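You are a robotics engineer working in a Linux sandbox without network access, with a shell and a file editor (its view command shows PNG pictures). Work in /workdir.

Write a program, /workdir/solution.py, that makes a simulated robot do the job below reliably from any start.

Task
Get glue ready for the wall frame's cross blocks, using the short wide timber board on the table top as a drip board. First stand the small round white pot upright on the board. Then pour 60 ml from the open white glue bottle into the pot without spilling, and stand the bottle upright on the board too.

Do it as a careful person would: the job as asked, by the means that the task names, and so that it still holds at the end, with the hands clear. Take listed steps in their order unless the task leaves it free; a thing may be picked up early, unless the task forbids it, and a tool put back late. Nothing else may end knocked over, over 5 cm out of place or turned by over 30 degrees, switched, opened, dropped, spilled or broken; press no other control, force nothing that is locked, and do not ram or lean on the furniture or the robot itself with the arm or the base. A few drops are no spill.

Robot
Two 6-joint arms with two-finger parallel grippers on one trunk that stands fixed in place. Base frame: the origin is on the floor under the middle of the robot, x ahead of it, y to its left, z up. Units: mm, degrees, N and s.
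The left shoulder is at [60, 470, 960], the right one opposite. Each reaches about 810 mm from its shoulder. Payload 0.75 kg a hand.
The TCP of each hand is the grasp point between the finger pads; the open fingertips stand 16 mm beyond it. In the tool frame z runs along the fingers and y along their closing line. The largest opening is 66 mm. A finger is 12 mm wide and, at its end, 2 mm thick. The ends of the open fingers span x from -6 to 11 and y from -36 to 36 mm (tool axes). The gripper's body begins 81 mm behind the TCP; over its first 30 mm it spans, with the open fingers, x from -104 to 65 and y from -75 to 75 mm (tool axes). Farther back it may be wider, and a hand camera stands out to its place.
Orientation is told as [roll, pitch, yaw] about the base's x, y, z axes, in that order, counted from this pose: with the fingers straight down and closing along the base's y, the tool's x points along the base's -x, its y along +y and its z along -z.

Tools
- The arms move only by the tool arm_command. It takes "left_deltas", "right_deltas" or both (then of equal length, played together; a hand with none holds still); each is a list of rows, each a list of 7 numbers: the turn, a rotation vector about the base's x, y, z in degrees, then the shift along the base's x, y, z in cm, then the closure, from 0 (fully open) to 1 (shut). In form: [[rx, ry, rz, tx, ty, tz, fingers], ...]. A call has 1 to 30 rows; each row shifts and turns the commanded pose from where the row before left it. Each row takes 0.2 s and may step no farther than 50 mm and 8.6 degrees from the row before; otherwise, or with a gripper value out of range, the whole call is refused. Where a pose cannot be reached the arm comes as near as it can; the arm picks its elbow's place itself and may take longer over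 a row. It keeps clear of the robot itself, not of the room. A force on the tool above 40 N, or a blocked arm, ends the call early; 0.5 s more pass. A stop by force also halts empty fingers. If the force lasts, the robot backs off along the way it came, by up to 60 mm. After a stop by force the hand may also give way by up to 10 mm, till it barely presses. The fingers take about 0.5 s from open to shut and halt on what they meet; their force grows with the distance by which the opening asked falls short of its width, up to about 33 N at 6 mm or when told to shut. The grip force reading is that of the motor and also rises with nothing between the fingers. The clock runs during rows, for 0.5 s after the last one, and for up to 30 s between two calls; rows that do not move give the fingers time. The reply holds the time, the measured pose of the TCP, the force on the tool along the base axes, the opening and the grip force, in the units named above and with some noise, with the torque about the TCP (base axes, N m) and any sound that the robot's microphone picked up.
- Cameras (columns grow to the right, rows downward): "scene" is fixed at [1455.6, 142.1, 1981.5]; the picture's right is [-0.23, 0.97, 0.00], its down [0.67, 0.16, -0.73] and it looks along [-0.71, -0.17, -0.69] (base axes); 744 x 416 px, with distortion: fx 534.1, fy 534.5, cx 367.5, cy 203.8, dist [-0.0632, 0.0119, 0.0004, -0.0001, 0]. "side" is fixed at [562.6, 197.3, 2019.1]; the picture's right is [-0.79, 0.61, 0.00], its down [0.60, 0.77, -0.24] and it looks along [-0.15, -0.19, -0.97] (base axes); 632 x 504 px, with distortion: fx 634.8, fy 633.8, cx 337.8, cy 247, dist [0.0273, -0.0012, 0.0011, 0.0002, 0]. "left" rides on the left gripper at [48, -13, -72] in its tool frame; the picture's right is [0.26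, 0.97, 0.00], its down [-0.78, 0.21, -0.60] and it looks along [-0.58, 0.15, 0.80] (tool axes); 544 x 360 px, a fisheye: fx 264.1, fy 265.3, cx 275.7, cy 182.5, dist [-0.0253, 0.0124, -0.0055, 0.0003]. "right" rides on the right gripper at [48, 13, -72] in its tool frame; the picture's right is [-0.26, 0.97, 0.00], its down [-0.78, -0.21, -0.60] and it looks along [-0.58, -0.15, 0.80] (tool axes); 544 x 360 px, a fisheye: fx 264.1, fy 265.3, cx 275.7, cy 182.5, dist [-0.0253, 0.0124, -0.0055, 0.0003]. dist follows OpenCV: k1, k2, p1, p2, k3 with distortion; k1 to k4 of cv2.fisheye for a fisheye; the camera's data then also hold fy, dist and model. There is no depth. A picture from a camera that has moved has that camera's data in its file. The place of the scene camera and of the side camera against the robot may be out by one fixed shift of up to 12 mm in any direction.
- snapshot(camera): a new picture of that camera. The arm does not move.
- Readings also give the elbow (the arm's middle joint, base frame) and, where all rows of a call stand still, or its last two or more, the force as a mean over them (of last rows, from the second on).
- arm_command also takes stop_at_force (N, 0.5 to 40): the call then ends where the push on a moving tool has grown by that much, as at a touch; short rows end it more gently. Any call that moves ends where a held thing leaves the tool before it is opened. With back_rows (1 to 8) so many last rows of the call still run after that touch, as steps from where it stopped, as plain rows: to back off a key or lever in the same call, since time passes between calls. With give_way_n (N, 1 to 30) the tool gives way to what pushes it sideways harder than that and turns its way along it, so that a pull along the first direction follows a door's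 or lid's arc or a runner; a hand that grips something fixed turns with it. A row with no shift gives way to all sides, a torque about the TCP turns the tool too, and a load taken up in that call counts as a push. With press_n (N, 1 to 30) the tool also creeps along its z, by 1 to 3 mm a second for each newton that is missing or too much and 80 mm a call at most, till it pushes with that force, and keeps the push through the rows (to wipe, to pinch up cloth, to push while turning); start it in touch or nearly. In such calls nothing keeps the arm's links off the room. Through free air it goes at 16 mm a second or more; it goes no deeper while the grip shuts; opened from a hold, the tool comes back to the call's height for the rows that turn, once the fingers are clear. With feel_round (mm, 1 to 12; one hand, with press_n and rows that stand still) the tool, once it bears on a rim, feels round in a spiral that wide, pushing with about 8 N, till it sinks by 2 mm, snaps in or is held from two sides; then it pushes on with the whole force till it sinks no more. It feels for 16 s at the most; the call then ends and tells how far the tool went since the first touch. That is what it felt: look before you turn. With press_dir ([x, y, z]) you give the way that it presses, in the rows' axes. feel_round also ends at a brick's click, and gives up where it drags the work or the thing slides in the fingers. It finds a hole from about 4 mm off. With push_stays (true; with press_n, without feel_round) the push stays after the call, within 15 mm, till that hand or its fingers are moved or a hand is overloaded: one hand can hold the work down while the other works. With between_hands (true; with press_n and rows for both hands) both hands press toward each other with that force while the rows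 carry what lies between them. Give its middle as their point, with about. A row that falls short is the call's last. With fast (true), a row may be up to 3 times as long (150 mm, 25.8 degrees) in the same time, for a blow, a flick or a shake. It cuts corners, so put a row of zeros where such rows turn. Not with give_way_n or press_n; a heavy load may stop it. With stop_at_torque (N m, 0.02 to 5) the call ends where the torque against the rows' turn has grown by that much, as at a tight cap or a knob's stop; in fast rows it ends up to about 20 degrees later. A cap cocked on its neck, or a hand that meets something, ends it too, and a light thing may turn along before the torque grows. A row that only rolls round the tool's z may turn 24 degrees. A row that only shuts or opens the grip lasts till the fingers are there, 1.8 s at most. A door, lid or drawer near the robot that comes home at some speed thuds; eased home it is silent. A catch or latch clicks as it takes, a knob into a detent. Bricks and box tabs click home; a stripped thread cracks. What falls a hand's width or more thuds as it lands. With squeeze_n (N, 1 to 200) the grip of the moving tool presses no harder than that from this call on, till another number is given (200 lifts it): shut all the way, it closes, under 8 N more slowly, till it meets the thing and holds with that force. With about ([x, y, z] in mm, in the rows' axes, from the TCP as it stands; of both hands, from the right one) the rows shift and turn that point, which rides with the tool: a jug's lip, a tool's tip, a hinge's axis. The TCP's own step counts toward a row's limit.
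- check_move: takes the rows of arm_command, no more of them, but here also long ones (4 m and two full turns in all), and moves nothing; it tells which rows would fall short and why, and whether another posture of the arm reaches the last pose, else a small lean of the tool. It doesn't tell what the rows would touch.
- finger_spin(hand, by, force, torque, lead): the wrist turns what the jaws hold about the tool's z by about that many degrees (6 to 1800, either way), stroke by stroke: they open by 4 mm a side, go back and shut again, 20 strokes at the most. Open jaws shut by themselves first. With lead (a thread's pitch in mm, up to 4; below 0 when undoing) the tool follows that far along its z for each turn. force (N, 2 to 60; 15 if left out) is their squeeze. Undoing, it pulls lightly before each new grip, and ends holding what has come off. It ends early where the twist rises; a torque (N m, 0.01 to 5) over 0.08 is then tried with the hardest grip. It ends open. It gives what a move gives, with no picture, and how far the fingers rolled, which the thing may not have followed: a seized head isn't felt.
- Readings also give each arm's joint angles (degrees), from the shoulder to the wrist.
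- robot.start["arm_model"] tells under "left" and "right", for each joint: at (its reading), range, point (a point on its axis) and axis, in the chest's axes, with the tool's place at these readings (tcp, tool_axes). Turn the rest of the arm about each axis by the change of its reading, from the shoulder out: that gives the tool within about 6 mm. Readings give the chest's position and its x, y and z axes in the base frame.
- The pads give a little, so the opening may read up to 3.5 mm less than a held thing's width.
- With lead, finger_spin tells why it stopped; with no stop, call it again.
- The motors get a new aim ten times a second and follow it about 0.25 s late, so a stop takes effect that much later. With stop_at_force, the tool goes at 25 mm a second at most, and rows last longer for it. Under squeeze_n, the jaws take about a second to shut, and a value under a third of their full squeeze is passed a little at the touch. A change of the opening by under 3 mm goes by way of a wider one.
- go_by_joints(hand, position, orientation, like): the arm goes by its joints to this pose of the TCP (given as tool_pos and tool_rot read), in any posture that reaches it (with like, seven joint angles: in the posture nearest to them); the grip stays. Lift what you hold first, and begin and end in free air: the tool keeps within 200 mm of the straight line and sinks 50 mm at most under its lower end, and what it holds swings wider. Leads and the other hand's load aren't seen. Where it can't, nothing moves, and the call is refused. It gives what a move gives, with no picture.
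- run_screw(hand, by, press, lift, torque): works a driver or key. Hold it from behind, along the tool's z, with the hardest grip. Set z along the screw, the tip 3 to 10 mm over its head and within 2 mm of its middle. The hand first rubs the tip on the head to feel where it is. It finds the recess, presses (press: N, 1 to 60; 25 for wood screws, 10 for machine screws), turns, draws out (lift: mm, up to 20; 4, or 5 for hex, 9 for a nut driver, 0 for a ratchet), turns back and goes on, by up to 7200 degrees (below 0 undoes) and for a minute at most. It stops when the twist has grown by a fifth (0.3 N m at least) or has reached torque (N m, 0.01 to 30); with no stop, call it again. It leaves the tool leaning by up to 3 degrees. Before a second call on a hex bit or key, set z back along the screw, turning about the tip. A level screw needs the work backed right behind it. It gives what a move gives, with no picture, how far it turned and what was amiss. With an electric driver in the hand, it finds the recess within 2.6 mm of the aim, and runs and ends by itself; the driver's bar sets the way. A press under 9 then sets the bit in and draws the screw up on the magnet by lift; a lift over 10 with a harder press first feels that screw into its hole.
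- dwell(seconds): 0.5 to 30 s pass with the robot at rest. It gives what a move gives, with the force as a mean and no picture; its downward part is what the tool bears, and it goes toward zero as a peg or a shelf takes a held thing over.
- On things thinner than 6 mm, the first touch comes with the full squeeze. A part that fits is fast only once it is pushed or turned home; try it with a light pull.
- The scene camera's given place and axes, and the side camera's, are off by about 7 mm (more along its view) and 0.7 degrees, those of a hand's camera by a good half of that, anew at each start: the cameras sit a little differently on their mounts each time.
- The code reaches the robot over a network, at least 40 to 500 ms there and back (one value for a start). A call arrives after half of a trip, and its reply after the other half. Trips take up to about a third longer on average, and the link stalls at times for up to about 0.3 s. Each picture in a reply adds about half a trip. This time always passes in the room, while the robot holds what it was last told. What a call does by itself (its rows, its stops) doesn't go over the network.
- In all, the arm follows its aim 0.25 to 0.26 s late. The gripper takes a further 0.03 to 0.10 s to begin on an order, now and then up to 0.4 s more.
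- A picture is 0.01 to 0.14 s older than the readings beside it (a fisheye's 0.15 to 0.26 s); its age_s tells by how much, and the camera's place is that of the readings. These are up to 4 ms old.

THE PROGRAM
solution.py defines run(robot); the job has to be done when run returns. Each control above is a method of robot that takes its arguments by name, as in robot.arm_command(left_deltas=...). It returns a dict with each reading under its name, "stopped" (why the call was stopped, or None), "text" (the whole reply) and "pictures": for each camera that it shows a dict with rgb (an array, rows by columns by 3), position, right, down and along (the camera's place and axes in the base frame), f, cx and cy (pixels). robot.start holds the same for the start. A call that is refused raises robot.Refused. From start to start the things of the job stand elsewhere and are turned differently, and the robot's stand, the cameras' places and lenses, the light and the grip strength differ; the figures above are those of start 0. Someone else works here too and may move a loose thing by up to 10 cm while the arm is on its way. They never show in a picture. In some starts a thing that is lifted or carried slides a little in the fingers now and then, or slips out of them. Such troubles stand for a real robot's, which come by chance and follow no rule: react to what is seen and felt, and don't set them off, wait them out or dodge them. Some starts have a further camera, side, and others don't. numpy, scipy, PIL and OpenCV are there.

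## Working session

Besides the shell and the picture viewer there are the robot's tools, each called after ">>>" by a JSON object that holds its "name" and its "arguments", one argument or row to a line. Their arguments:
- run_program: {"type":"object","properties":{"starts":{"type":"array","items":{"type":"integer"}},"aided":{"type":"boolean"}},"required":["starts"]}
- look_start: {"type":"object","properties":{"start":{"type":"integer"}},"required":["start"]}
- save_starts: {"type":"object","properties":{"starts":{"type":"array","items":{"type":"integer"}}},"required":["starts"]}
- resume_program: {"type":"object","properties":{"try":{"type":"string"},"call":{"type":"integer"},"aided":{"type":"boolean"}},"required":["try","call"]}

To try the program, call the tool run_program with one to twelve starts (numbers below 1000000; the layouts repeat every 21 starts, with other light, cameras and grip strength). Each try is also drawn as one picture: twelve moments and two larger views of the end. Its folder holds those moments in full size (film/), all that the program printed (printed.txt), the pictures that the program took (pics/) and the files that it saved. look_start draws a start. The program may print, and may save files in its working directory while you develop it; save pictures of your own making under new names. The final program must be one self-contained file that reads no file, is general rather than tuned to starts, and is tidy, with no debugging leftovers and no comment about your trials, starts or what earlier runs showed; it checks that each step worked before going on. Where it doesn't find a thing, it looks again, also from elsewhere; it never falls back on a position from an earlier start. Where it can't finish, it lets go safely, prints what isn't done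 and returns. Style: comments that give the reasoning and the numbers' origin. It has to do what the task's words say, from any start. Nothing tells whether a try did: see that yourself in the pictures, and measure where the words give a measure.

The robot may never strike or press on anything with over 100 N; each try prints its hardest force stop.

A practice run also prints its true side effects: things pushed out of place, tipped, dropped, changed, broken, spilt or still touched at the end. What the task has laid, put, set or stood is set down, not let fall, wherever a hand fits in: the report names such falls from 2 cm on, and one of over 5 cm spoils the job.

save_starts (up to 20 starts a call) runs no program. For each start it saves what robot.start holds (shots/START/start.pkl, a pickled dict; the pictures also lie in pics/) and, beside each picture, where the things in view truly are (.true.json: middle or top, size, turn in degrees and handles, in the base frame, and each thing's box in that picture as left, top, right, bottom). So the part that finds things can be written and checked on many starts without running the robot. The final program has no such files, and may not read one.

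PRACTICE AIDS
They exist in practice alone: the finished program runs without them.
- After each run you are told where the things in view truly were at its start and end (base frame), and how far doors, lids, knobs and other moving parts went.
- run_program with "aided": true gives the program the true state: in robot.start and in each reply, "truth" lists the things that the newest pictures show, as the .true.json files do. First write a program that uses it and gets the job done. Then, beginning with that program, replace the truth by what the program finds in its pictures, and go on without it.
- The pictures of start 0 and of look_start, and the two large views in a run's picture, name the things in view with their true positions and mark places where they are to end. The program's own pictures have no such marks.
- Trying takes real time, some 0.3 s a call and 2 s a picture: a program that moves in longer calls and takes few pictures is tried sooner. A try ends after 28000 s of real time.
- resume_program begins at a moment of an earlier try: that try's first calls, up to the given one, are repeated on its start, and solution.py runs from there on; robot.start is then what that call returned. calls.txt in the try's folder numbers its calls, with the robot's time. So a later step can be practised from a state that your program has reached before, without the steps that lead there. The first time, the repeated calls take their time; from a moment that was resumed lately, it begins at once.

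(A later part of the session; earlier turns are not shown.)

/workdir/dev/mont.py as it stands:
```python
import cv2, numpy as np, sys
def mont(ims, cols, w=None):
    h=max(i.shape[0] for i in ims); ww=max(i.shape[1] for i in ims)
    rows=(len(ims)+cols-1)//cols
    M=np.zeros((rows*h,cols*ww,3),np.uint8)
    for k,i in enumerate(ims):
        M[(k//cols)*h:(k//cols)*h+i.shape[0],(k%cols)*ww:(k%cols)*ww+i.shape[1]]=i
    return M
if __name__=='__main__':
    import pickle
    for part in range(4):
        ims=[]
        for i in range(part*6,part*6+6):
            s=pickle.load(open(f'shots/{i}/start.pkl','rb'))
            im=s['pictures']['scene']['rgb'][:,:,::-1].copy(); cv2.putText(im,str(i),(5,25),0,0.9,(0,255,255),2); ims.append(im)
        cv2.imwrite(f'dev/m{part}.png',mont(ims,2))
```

View /workdir/dev/v.png

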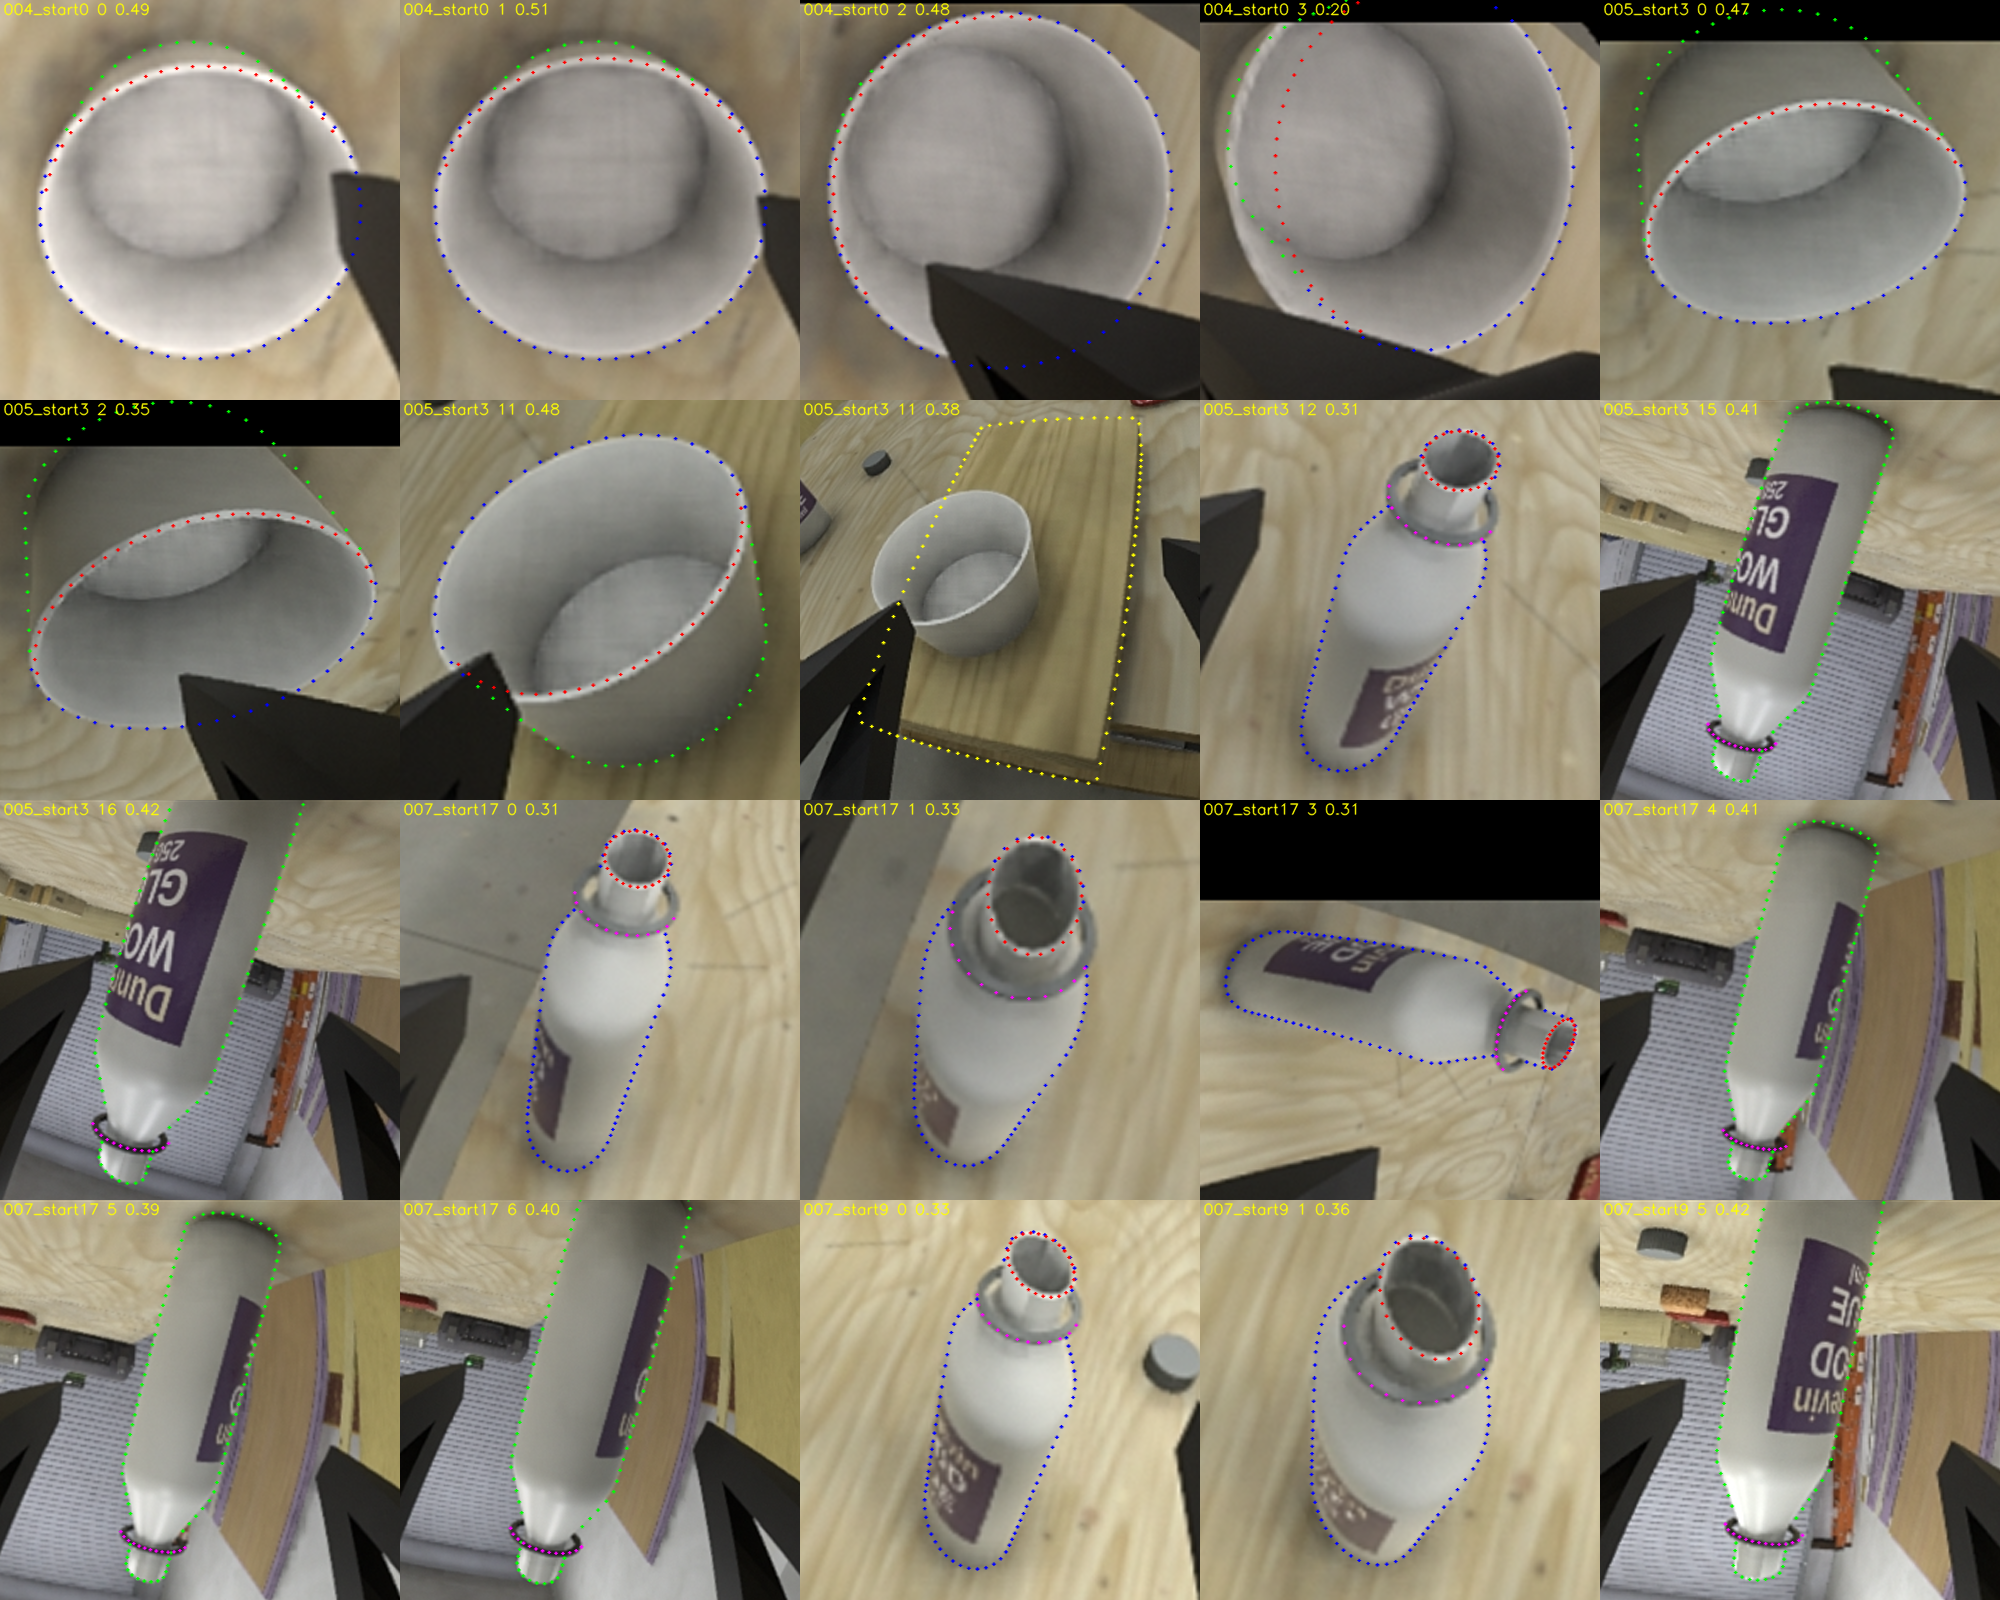

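```bash
cd /workdir; ls -la . dev runs; cat dev/lib.py
```

```text
.:
total 32
drwxr-xr-x  7 agent agent 4096 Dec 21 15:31 .
drwxr-xr-x 22 root  root  4096 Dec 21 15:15 ..
drwxr-xr-x  3 agent agent 4096 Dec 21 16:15 dev
drwxr-xr-x  2 agent agent 4096 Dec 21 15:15 pics
drwxr-xr-x  8 agent agent 4096 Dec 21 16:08 runs
drwxr-xr-x 42 agent agent 4096 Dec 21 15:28 shots
-rw-r--r--  1 agent agent 1780 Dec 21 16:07 solution.py
drwxr-xr-x  3 agent agent 4096 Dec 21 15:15 start0

dev:
total 18636
drwxr-xr-x 3 agent agent    4096 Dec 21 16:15 .
drwxr-xr-x 7 agent agent    4096 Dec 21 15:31 ..
drwxr-xr-x 2 agent agent    4096 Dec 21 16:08 __pycache__
-rw-r--r-- 1 agent agent     927 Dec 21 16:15 draw.py
-rw-r--r-- 1 agent agent    1353 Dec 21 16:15 f1.py
-rw-r--r-- 1 agent agent    4529 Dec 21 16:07 lib.py
-rw-r--r-- 1 agent agent     618 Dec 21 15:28 list.py
-rw-r--r-- 1 agent agent 2506676 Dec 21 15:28 m0.png
-rw-r--r-- 1 agent agent 2492182 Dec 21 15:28 m1.png
-rw-r--r-- 1 agent agent 2555652 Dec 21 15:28 m2.png
-rw-r--r-- 1 agent agent     910 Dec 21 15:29 m2.py
-rw-r--r-- 1 agent agent 2577832 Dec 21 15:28 m3.png
-rw-r--r-- 1 agent agent  819110 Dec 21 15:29 mb.png
-rw-r--r-- 1 agent agent     697 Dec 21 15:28 mont.py
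-rw-r--r-- 1 agent agent 2580716 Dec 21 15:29 ms.png
-rw-r--r-- 1 agent agent     557 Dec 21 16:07 mv.py
-rw-r--r-- 1 agent agent     840 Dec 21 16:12 mv2.py
-rw-r--r-- 1 agent agent     147 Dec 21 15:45 pp.sh
-rw-r--r-- 1 agent agent    1293 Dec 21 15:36 reach.py
-rw-r--r-- 1 agent agent     625 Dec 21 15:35 showlog.py
-rw-r--r-- 1 agent agent     769 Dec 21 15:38 t.py
-rw-r--r-- 1 agent agent 3635260 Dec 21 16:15 v.png
-rw-r--r-- 1 agent agent 1819733 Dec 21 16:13 v2.png
-rw-r--r-- 1 agent agent    8825 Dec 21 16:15 vision.py
-rw-r--r-- 1 agent agent    1007 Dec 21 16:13 z.py

runs:
total 32
drwxr-xr-x 8 agent agent 4096 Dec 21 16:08 .
drwxr-xr-x 7 agent agent 4096 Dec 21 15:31 ..
drwxr-xr-x 4 agent agent 4096 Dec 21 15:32 003_start0
drwxr-xr-x 4 agent agent 4096 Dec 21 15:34 004_start0
drwxr-xr-x 4 agent agent 4096 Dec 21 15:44 005_start3
drwxr-xr-x 4 agent agent 4096 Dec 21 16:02 006_start3
drwxr-xr-x 4 agent agent 4096 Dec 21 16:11 007_start17
drwxr-xr-x 4 agent agent 4096 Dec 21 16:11 007_start9
import numpy as np, cv2, pickle, math
from scipy.spatial.transform import Rotation as Rot
R0=np.diag([-1.,1.,-1.])
def unit(v): v=np.asarray(v,float); return v/np.linalg.norm(v)
def rpy2R(rpy): return Rot.from_euler('xyz',rpy,degrees=True).as_matrix()@R0
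def R2rpy(R): return Rot.from_matrix(R@R0).as_euler('xyz',degrees=True)
def rv(v): return Rot.from_rotvec(v,degrees=True).as_matrix()
def rotvec(R): return Rot.from_matrix(R).as_rotvec(degrees=True)
def Rz(a): return rv([0,0,a])
def tool(az,down,roll=0):
    "tool z at azimuth az, 'down' degrees under level; roll about z"
    return Rz(az)@rv([0,down-90,0])@R0@Rz(roll)
def project(p,X):
    X=np.asarray(X,float)-p['position']
    x,y,z=X@np.asarray(p['right']),X@np.asarray(p['down']),X@np.asarray(p['along'])
    d=p['dist']
    if p['model']=='fisheye':
        r=np.hypot(x,y)+1e-9; t=np.arctan2(r,z); t2=t*t
        s=t*(1+t2*(d[0]+t2*(d[1]+t2*(d[2]+t2*d[3]))))/r
        u,v=x*s,y*s
    else:
        x=x/z;y=y/z;r2=x*x+y*y;k=1+r2*(d[0]+r2*(d[1]+r2*d[4]))
        u=x*k+2*d[2]*x*y+d[3]*(r2+2*x*x); v=y*k+d[2]*(r2+2*y*y)+2*d[3]*x*y
    return np.stack([p['cx']+p['f']*u,p['cy']+p['fy']*v],-1)
class Rig:
    def __init__(s,robot):
        s.robot=robot; s.r=robot.start; s.grip={h:1-s.r[h+'_gripper_width']/66 for h in('left','right')}
        s.grip={h:float(np.clip(g,0,1)) for h,g in s.grip.items()}
        s.log=[]; s.mv=[]; s.cmd={h:s.pose(h) for h in('left','right')}; s.truth={t['name']:t for t in robot.start.get('truth',[])}
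    def upd(s,r):
        s.r=r
        for t in r.get('truth',[]): s.truth[t['name']]=t
        if r.get('stopped'): print('STOPPED',r['stopped'])
        extra=[l for l in r['text'].split('\n') if not l.startswith(('left','right','chest','time','stop'))]
        if extra: print('TEXT',extra)
        return r
    def pose(s,h): return np.array(s.r[h+'_tool_pos']),rpy2R(s.r[h+'_tool_rot'])
    def state(s,h,tag=''):
        r=s.r; print(f"{tag} t={r['time']} {h} p={r[h+'_tool_pos']} rot={r[h+'_tool_rot']} F={r[h+'_contact_force']} w={r[h+'_gripper_width']} ff={r[h+'_finger_force']} q={r[h+'_joint angles']}")
    def step(s,h,d=(0,0,0),w=(0,0,0),grip=None,mm=30,deg=6,still=0,**kw):
        if grip is not None: s.grip[h]=grip
        d=np.array(d,float);w=np.array(w,float)
        n=max(1,math.ceil(np.linalg.norm(d)/mm),math.ceil(np.linalg.norm(w)/deg))
        rows=[[*(w/n),*(d/n/10),s.grip[h]]]*n+[[0]*6+[s.grip[h]]]*still
        rows=[[float(x) for x in r] for r in rows]
        for i in range(0,len(rows),30): s.upd(s.robot.arm_command(**{h+'_deltas':rows[i:i+30]},**kw))
        c,C=s.cmd[h]; s.cmd[h]=s.pose(h) if s.r.get('stopped') else (c+d,rv(w)@C)
        s.mv.append((h,s.cmd[h],{k:v for k,v in s.r.items() if k not in('pictures','text')}))
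        return s.r
    def goto(s,h,p,R=None,tries=2,tol=2,**kw):
        for k in range(tries):
            p0,R1=s.pose(h); w=np.zeros(3) if R is None else rotvec(R@R1.T)
            if k and np.linalg.norm(p-p0)<tol and np.linalg.norm(w)<1: break
            s.step(h,np.array(p)-p0,w,**kw)
    def joints(s,h,p,R,**kw):
        s.upd(s.robot.go_by_joints(hand=h,position=[float(x) for x in p],orientation=[float(x) for x in R2rpy(R)],**kw)); s.cmd[h]=(np.array(p,float),R); s.mv.append((h,s.cmd[h],{k:v for k,v in s.r.items() if k not in('pictures','text')}))
    def snap(s,c,tag=''):
        r=s.robot.snapshot(camera=c)
        for t in r.get('truth',[]): s.truth[t['name']]=t
        p=r['pictures'][c]
        s.log.append(dict(cam=c,tag=tag,pic=p,r={k:v for k,v in s.r.items() if k not in('pictures','text')},truth=dict(s.truth),keys={k:v for k,v in r.items() if k not in('pictures','truth')}))
        return p
    def save(s): pickle.dump(s.log,open('log.pkl','wb')); pickle.dump(s.mv,open('mv.pkl','wb'))
SH={'left':np.array([60,470,960.]),'right':np.array([60,-470,960.])}
L1,L2,L3,OFF=305.7,300.,200.,11.25
def Ry(a): return rv([0,a,0])
def ik(h,p,R,flip=1):
    s=1 if h=='right' else -1
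    w=np.array(p)-L3*R[:,2]-SH[h]; az=np.degrees(np.arctan2(w[1],w[0])); d=np.linalg.norm(w)
    c=(d*d-L1*L1-L2*L2)/(2*L1*L2); bend=np.degrees(np.arccos(np.clip(c,-1,1)))
    a=np.degrees(np.arctan2(np.hypot(w[0],w[1]),w[2]))-np.degrees(np.arctan2(L2*np.sin(np.radians(bend)),L1+L2*np.cos(np.radians(bend))))
    M=(Rz(az)@Ry(a+bend)).T@R
    q5=flip*np.degrees(np.arccos(np.clip(M[2,2],-1,1)))
    q4=np.degrees(np.arctan2(flip*M[1,2],flip*M[0,2])); q6=np.degrees(np.arctan2(flip*M[2,1],-flip*M[2,0]))
    return np.array([s*az,a-OFF,0,bend+OFF,s*q4,q5,s*q6])
```

```bash
cd /workdir; cat dev/vision.py; cat dev/draw.py; cat dev/f1.py; cat solution.py
```

```text
import math
import cv2
import numpy as np
from scipy.spatial.transform import Rotation

UP = np.array([0.0, 0.0, 1.0])
BENCH_Z = 900.0
BOARD = np.array([270.0, 140.0, 38.0])
S = dict(pH=45., pR=41., pB=37., pW=2., bA=32., bB=22.5, bS=120., bN=148., bK=0.47, bH=168., rR=17., rZ=150.)


def unit(v):
    v = np.asarray(v, float)
    return v / np.linalg.norm(v, axis=-1, keepdims=True)


def turn(rotvec):
    return Rotation.from_rotvec(rotvec, degrees=True).as_matrix()


def turn_of(R):
    return Rotation.from_matrix(R).as_rotvec(degrees=True)


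def yaw_turn(angle):
    return turn(np.multiply.outer(angle, UP))


PALE, YELLOW, STEP, BRIGHT_LINE, DARK_LINE = range(5)


class View:
    def __init__(self, picture):
        self.data = picture
        self.eye = np.array(picture["position"], float)
        self.axes = np.array([picture["right"], picture["down"], picture["along"]], float)
        rgb = picture["rgb"].astype(np.float32)
        self.size = np.array(rgb.shape[1::-1])
        r, g, b = cv2.split(cv2.GaussianBlur(rgb, (0, 0), 0.6) + 6.0)
        grey = (r + g + b) / 3
        self.layers = np.log(np.dstack([grey, (r + g) / (2 * b), r / g]))
        dark = (grey < 0.36 * np.percentile(grey, 90)).astype(np.uint8)
        dark = cv2.morphologyEx(dark, cv2.MORPH_OPEN, np.ones((6, 6), np.uint8))
        self.free = 1.0 - cv2.dilate(dark, np.ones((7, 7), np.uint8)).astype(np.float32)

    def project(self, points):
        x, y, z = np.moveaxis((points - self.eye) @ self.axes.T, -1, 0)
        p, k = self.data, self.data["dist"]
        if p["model"] == "fisheye":
            r = np.hypot(x, y) + 1e-9
            t = np.arctan2(r, z)
            scale = t * (1 + t**2 * (k[0] + t**2 * (k[1] + t**2 * (k[2] + t**2 * k[3])))) / r
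            u, v = x * scale, y * scale
        else:
            z = np.maximum(z, 1.0)
            x, y = x / z, y / z
            r2 = np.minimum(x * x + y * y, 2.0)
            scale = 1 + r2 * (k[0] + r2 * (k[1] + r2 * k[4]))
            u = x * scale + 2 * k[2] * x * y + k[3] * (r2 + 2 * x * x)
            v = y * scale + k[2] * (r2 + 2 * y * y) + 2 * k[3] * x * y
        return np.stack([p["cx"] + p["f"] * u, p["cy"] + p["fy"] * v], -1)

    def sample(self, image, uv, border=cv2.BORDER_REPLICATE):
        shape = uv.shape[:-1]
        flat = uv.reshape(-1, shape[-1], 2).astype(np.float32)
        return cv2.remap(image, flat, None, cv2.INTER_LINEAR, borderMode=border).reshape(shape + image.shape[2:])

    def seen(self, uv):
        inside = np.all((uv > 2) & (uv < self.size - 3), -1)
        return self.sample(self.free, uv) * inside

    def response(self, uv, normal, kind):
        """strength 0..1 of the kind of edge at uv (..., n, 2)"""
        ahead, behind = self.sample(self.layers, uv + normal), self.sample(self.layers, uv - normal)
        light, yellow, red = np.moveaxis(ahead - behind, -1, 0)
        out = np.select([kind == PALE, kind == YELLOW],
                        [np.maximum(yellow + 0.15 * np.abs(light), 0), np.maximum(-yellow + 0.15 * np.abs(light), 0)],
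                        np.sqrt(0.3 * light**2 + yellow**2 + 2 * red**2))
        if np.any(kind >= BRIGHT_LINE):
            grey = self.layers[..., 0]
            here = self.sample(grey, uv)
            a, b = here - self.sample(grey, uv + 2 * normal), here - self.sample(grey, uv - 2 * normal)
            line = np.where(kind == BRIGHT_LINE, 1, -1) * (a + b) / 2 - 0.25 * np.abs(a - b)
            out = np.where(kind >= BRIGHT_LINE, np.maximum(line, 0), out)
        return out


def ellipse(a, b, z, n=48):
    t = np.arange(n) * 2 * np.pi / n
    return np.stack([a * np.cos(t), b * np.sin(t), np.full(n, z)], -1)


class Sight:
    """Flat picture plane for a look from eye toward the middle of a thing."""
    def __init__(self, eye, middle):
        self.eye = eye
        along = unit(middle - eye)
        right = unit(np.cross(along, [0.01, 0.02, 1.0]))
        self.axes = np.array([right, np.cross(along, right), along])

    def flat(self, points):
        d = (points - self.eye) @ self.axes.T
        return (1000 * d[:, :2] / d[:, 2:]).astype(np.float32)

    def outline(self, points, n):
        uv = self.flat(points)
        order = cv2.convexHull(uv, returnPoints=False)[:, 0]
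        order = np.append(order, order[0])
        run = np.append(0, np.cumsum(np.linalg.norm(np.diff(uv[order], axis=0), axis=1)))
        at = (np.arange(n) + 0.5) * run[-1] / n
        i = np.searchsorted(run, at) - 1
        edge = points[order[i + 1]] - points[order[i]]
        share = (at - run[i]) / (run[i + 1] - run[i])
        return points[order[i]] + share[:, None] * edge, unit(edge)

    def outside(self, points, solid):
        hull = cv2.convexHull(self.flat(solid))
        return np.array([cv2.pointPolygonTest(hull, (float(u), float(v)), False) < 0 for u, v in self.flat(points)])


def contour(*parts):
    points, tangents, kinds = zip(*[(p[keep], t[keep], np.full(len(p), kind)[keep]) for (p, t), keep, kind in parts])
    return np.concatenate(points), np.concatenate(tangents), np.concatenate(kinds)


ALL = slice(None)


def pot_contour(eye, n=60):
    rim, foot = ellipse(S['pR'], S['pR'], S['pH'], 96), ellipse(S['pB'], S['pB'], 0, 96)
    sight = Sight(eye, UP * 22)
    whole = sight.outline(np.vstack([rim, foot]), n)
    lip = sight.outline(ellipse(S['pR'] - S['pW'] / 2, S['pR'] - S['pW'] / 2, S['pH'], 96), n)
    near = lip[0][:, :2] @ (eye[:2] / np.linalg.norm(eye)) > 5
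    top = whole[0][:, 2] > S['pH'] - 1
    return contour((whole, top, PALE), (whole, ~top, STEP), (lip, near, BRIGHT_LINE))


def bottle_contour(eye, n=80, edge=PALE):
    a, b, k = S['bA'], S['bB'], S['bK']
    body = np.vstack([ellipse(a, b, 0), ellipse(a, b, S['bS']), ellipse(k * a, k * b, S['bN'])])
    mouth = ellipse(k * a, k * b, S['bH'])
    neck = np.vstack([ellipse(k * a, k * b, S['bN']), mouth])
    sight = Sight(eye, UP * 84)
    ring = ellipse(S['rR'], S['rR'], S['rZ'])
    wide, narrow, band = sight.outline(body, n), sight.outline(neck, n // 3), sight.outline(ring, n // 3)
    near = band[0][:, :2] @ unit(eye[:2]) > 0
    parts = [(wide, sight.outside(wide[0], np.vstack([neck, ring])), edge), (narrow, sight.outside(narrow[0], np.vstack([body, ring])), edge),
             (band, near, DARK_LINE)]
    if eye[2] > S['bH'] + 20:
        parts.append((sight.outline(mouth - 0.04 * mouth * [1, 1, 0], n // 3), ALL, BRIGHT_LINE))
    return contour(*parts)


def board_contour(eye, n=100):
    corners = np.array([[x, y, z] for z in (1, 0) for x in (-0.5, 0.5) for y in (-0.5, 0.5)]) * BOARD
    sight = Sight(eye, UP * 19)
    whole, top = sight.outline(corners, n), sight.outline(corners[:4], n)
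    inner = ~sight.outside(top[0] * [1.03, 1.05, 1], corners)
    return contour((whole, ALL, YELLOW), (top, inner, STEP))


def placed(view, shape, p, R, **kw):
    points, tangents, kinds = shape((view.eye - p) @ R, **kw)
    points, tangents = points @ R.T + p, tangents @ R.T
    uv = view.project(points)
    t = unit(view.project(points + 0.5 * tangents) - uv)
    return points, uv, t[:, ::-1] * [1, -1], kinds


def match(view, uv, normal, kinds, reach):
    """Offset along the normal to the best edge near each point, and its weight."""
    s = np.arange(-2 * reach - 1, 2 * reach + 1.01, 0.5)
    at = uv + s[:, None, None] * normal
    r = view.response(at, normal, kinds) * view.seen(at)
    peak = (r[1:-1] >= r[:-2]) & (r[1:-1] >= r[2:])
    worth = peak * (r[1:-1] / (r[1:-1] + 0.12))**2 * np.exp(-0.5 * (s[1:-1, None] / reach)**2)
    i, j = worth.argmax(0) + 1, np.arange(len(uv))
    a, b, c = r[i - 1, j], r[i, j], r[i + 1, j]
    offset = s[i] + 0.25 * np.clip((a - c) / np.minimum(a - 2 * b + c, -1e-6), -1, 1)
    return offset, (b / (b + 0.06))**2 * (worth.max(0) > 0) * view.seen(uv)


def fit(view, shape, p, R, slack, reaches=(4, 3, 2, 2, 1.5, 1, 1, 1), **kw):
    p0, R0 = p, R
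    slack = np.array(slack, float)
    for reach in reaches:
        points, uv, normal, kinds = placed(view, shape, p, R, **kw)
        offset, weight = match(view, uv, normal, kinds, reach)
        G = np.stack([np.sum((view.project(points + e) - uv) * normal, -1) for e in np.eye(3) * 0.1], -1) * 10
        J = np.hstack([G, np.radians(np.cross(points - p, G))])
        away = np.append(p - p0, turn_of(R @ R0.T))
        step = np.zeros(6)
        for _ in range(4):
            w = weight / (1 + ((offset - J @ step) / (0.5 * reach))**2) / reach**2
            H = J.T @ (J * w[:, None]) + np.diag(slack**-2)
            step = np.linalg.solve(H, J.T @ (w * offset) - away / slack**2)
        p, R = p + step[:3], turn(step[3:]) @ R
    seen = view.seen(uv)
    quality = np.sum(weight * np.exp(-0.5 * (offset - J @ step)**2)) / max(seen.sum(), 0.6 * len(seen))
    return p, R, quality, np.sqrt(np.diag(np.linalg.inv(H)))
import sys; sys.path.insert(0,'/workdir/dev')
import vision as V, cv2, numpy as np, pickle
from mont import mont
COL=[(255,0,0),(0,255,255),(0,255,0),(0,0,255),(255,0,255)]
def overlay(view,items,size=400,txt='',M=V,pad=12):
    uvs=[M.placed(view,sh,p,R,**kw) for sh,p,R,kw in items]
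    uv=np.vstack([u[1] for u in uvs]); lo=np.maximum(uv.min(0)-pad,0); hi=np.minimum(uv.max(0)+pad,view.size); c=(lo+hi)/2; k=size/max((hi-lo).max(),20)
    A=np.array([[k,0,size/2-k*c[0]],[0,k,size/2-k*c[1]]])
    im=cv2.warpAffine(view.data['rgb'][:,:,::-1].copy(),A,(size,size),flags=cv2.INTER_CUBIC)
    for _,u,n,kinds in uvs:
        for a,b,kd in zip(u,n,kinds):
            a=A@[*a,1]; cv2.circle(im,(int(a[0]*16),int(a[1]*16)),18,COL[kd],-1,cv2.LINE_AA,4)
    cv2.putText(im,txt,(3,14),0,0.5,(0,255,255),1,cv2.LINE_AA)
    return im
def tp(t): return np.array([t['centre'][0],t['centre'][1],t['foot_top_z'][0]]),V.yaw_turn(t['yaw'])
from draw import *
np.set_printoptions(precision=1,suppress=True)
def shift(view,shape,p,R,rng=30,**kw):
    pts,uv,n,k=V.placed(view,shape,p,R,**kw)
    g=np.stack(np.meshgrid(np.arange(-rng,rng+1,1.5),np.arange(-rng,rng+1,1.5)),-1).reshape(-1,2)
    at=uv+g[:,None]; r=view.response(at,n*1.5,k)*view.seen(at); sc=(r/(r+0.1)).mean(1); d=g[sc.argmax()]
    c=pts.mean(0); ray=V.unit(c-view.eye); Jp=np.stack([view.project(c+e)-view.project(c) for e in np.eye(3)],-1)
    return p+np.linalg.lstsq(Jp,d,rcond=1e-2)[0]
if __name__=='__main__':
  ims=[]
  for run,idx,name,sh in (('004_start0',[0,1,2,3],'glue pot',V.pot_contour),('005_start3',[0,2,11],'glue pot',V.pot_contour),('005_start3',[11],'dusty timber offcut',V.board_contour),('005_start3',[12,15,16],'glue bottle',V.bottle_contour),('007_start17',[0,1,3,4,5,6],'glue bottle',V.bottle_contour),('007_start9',[0,1,5],'glue bottle',V.bottle_contour)):
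    L=pickle.load(open(f'runs/{run}/log.pkl','rb'))
    for i in idx:
        v=V.View(L[i]['pic']); p,R=tp(L[i]['truth'][name]); kw=dict(edge=V.STEP) if L[i]['tag']=='pre' else {}
        p1=shift(v,sh,p,R,**kw)
        p2,R2,q,sd=V.fit(v,sh,p1,R,[15,15,15,4,4,10],**kw)
        print(run,i,name,p2-p,V.turn_of(R2@R.T),round(q,2),sd)
        ims.append(overlay(v,[(sh,p2,R2,kw)],txt=f'{run} {i} {q:.2f}'))
  cv2.imwrite('dev/v.png',mont(ims,5))
import sys; sys.path.insert(0,'/workdir/dev')
from lib import *
def run(robot):
    g=Rig(robot)
    try: go(g)
    finally: g.save()
def T(g,n): return np.array(g.truth[n]['centre'])
def wiggle(g,h):
    for d in ([0,0,30],[0,0,-5],[0,0,-5],[0,0,-5],[0,0,-15],[0,0,5],[0,0,5],[0,0,5],[0,0,15],[0,30,0],[0,-5,0],[0,-5,0],[0,-20,0],[-30,0,0],[5,0,0],[5,0,0],[20,0,0]):
        g.step(h,d)
    z=g.pose(h)[1][:,2]
    for a in (15,1,1,.5,.5,.5,-1,-1,-1,-1,-14.5): g.step(h,w=z*a)
def go(g):
    h='left'
    bot=T(g,'glue bottle'); rad=np.degrees(np.arctan2(bot[1]-470,bot[0]-60)); off=(g.truth['glue bottle']['yaw']-rad+90)%180-90
    az=rad+(max(25,off-20) if off>0 else min(-25,off+20))
    R=tool(az,25,180); p=bot*[1,1,0]+[0,0,1130]-Rz(az)@[30,0,0]
    g.joints(h,p-Rz(az)@[80,0,0],R,like=[float(x) for x in ik(h,p,R,1)]); g.snap(h,'look'); g.goto(h,p,R); g.snap(h,'look'); g.snap('scene')
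    g.step(h,Rz(az)@[-90,0,0])
    sg=-1 if g.r['left_joint angles'][6]<0 else 1
    g.step(h,w=R[:,2]*sg*90); g.snap(h,'look')
    g.step(h,w=R[:,2]*sg*90); g.state(h)
    R=tool(az,20)
    g.goto(h,bot*[1,1,0]+[0,0,1000]-Rz(az)@[130,0,0],R,mm=15); g.snap(h,'pre')
    wiggle(g,h)
    for d in (100,60,-3):
        bot=T(g,'glue bottle')
        g.goto(h,bot*[1,1,0]+[0,0,997]-Rz(az)@[d,0,0],R,mm=15); g.state(h); g.snap(h,'pre'); print(g.truth['glue bottle'])
    g.step(h,grip=1,still=2); g.state(h); g.snap(h,'grip'); print(g.truth['glue bottle'])
    for k in range(4): g.step(h,[0,0,15])
    g.snap(h,'lift'); print(g.truth['glue bottle'])
    wiggle(g,h)
    g.snap(h,'lift'); print(g.truth['glue bottle'])
    for k in range(12): g.step(h,[0,0,-10])
    g.snap(h,'down'); print(g.truth['glue bottle'])
    g.step(h,grip=0,still=2);g.snap(h,'down'); print(g.truth['glue bottle'])
```

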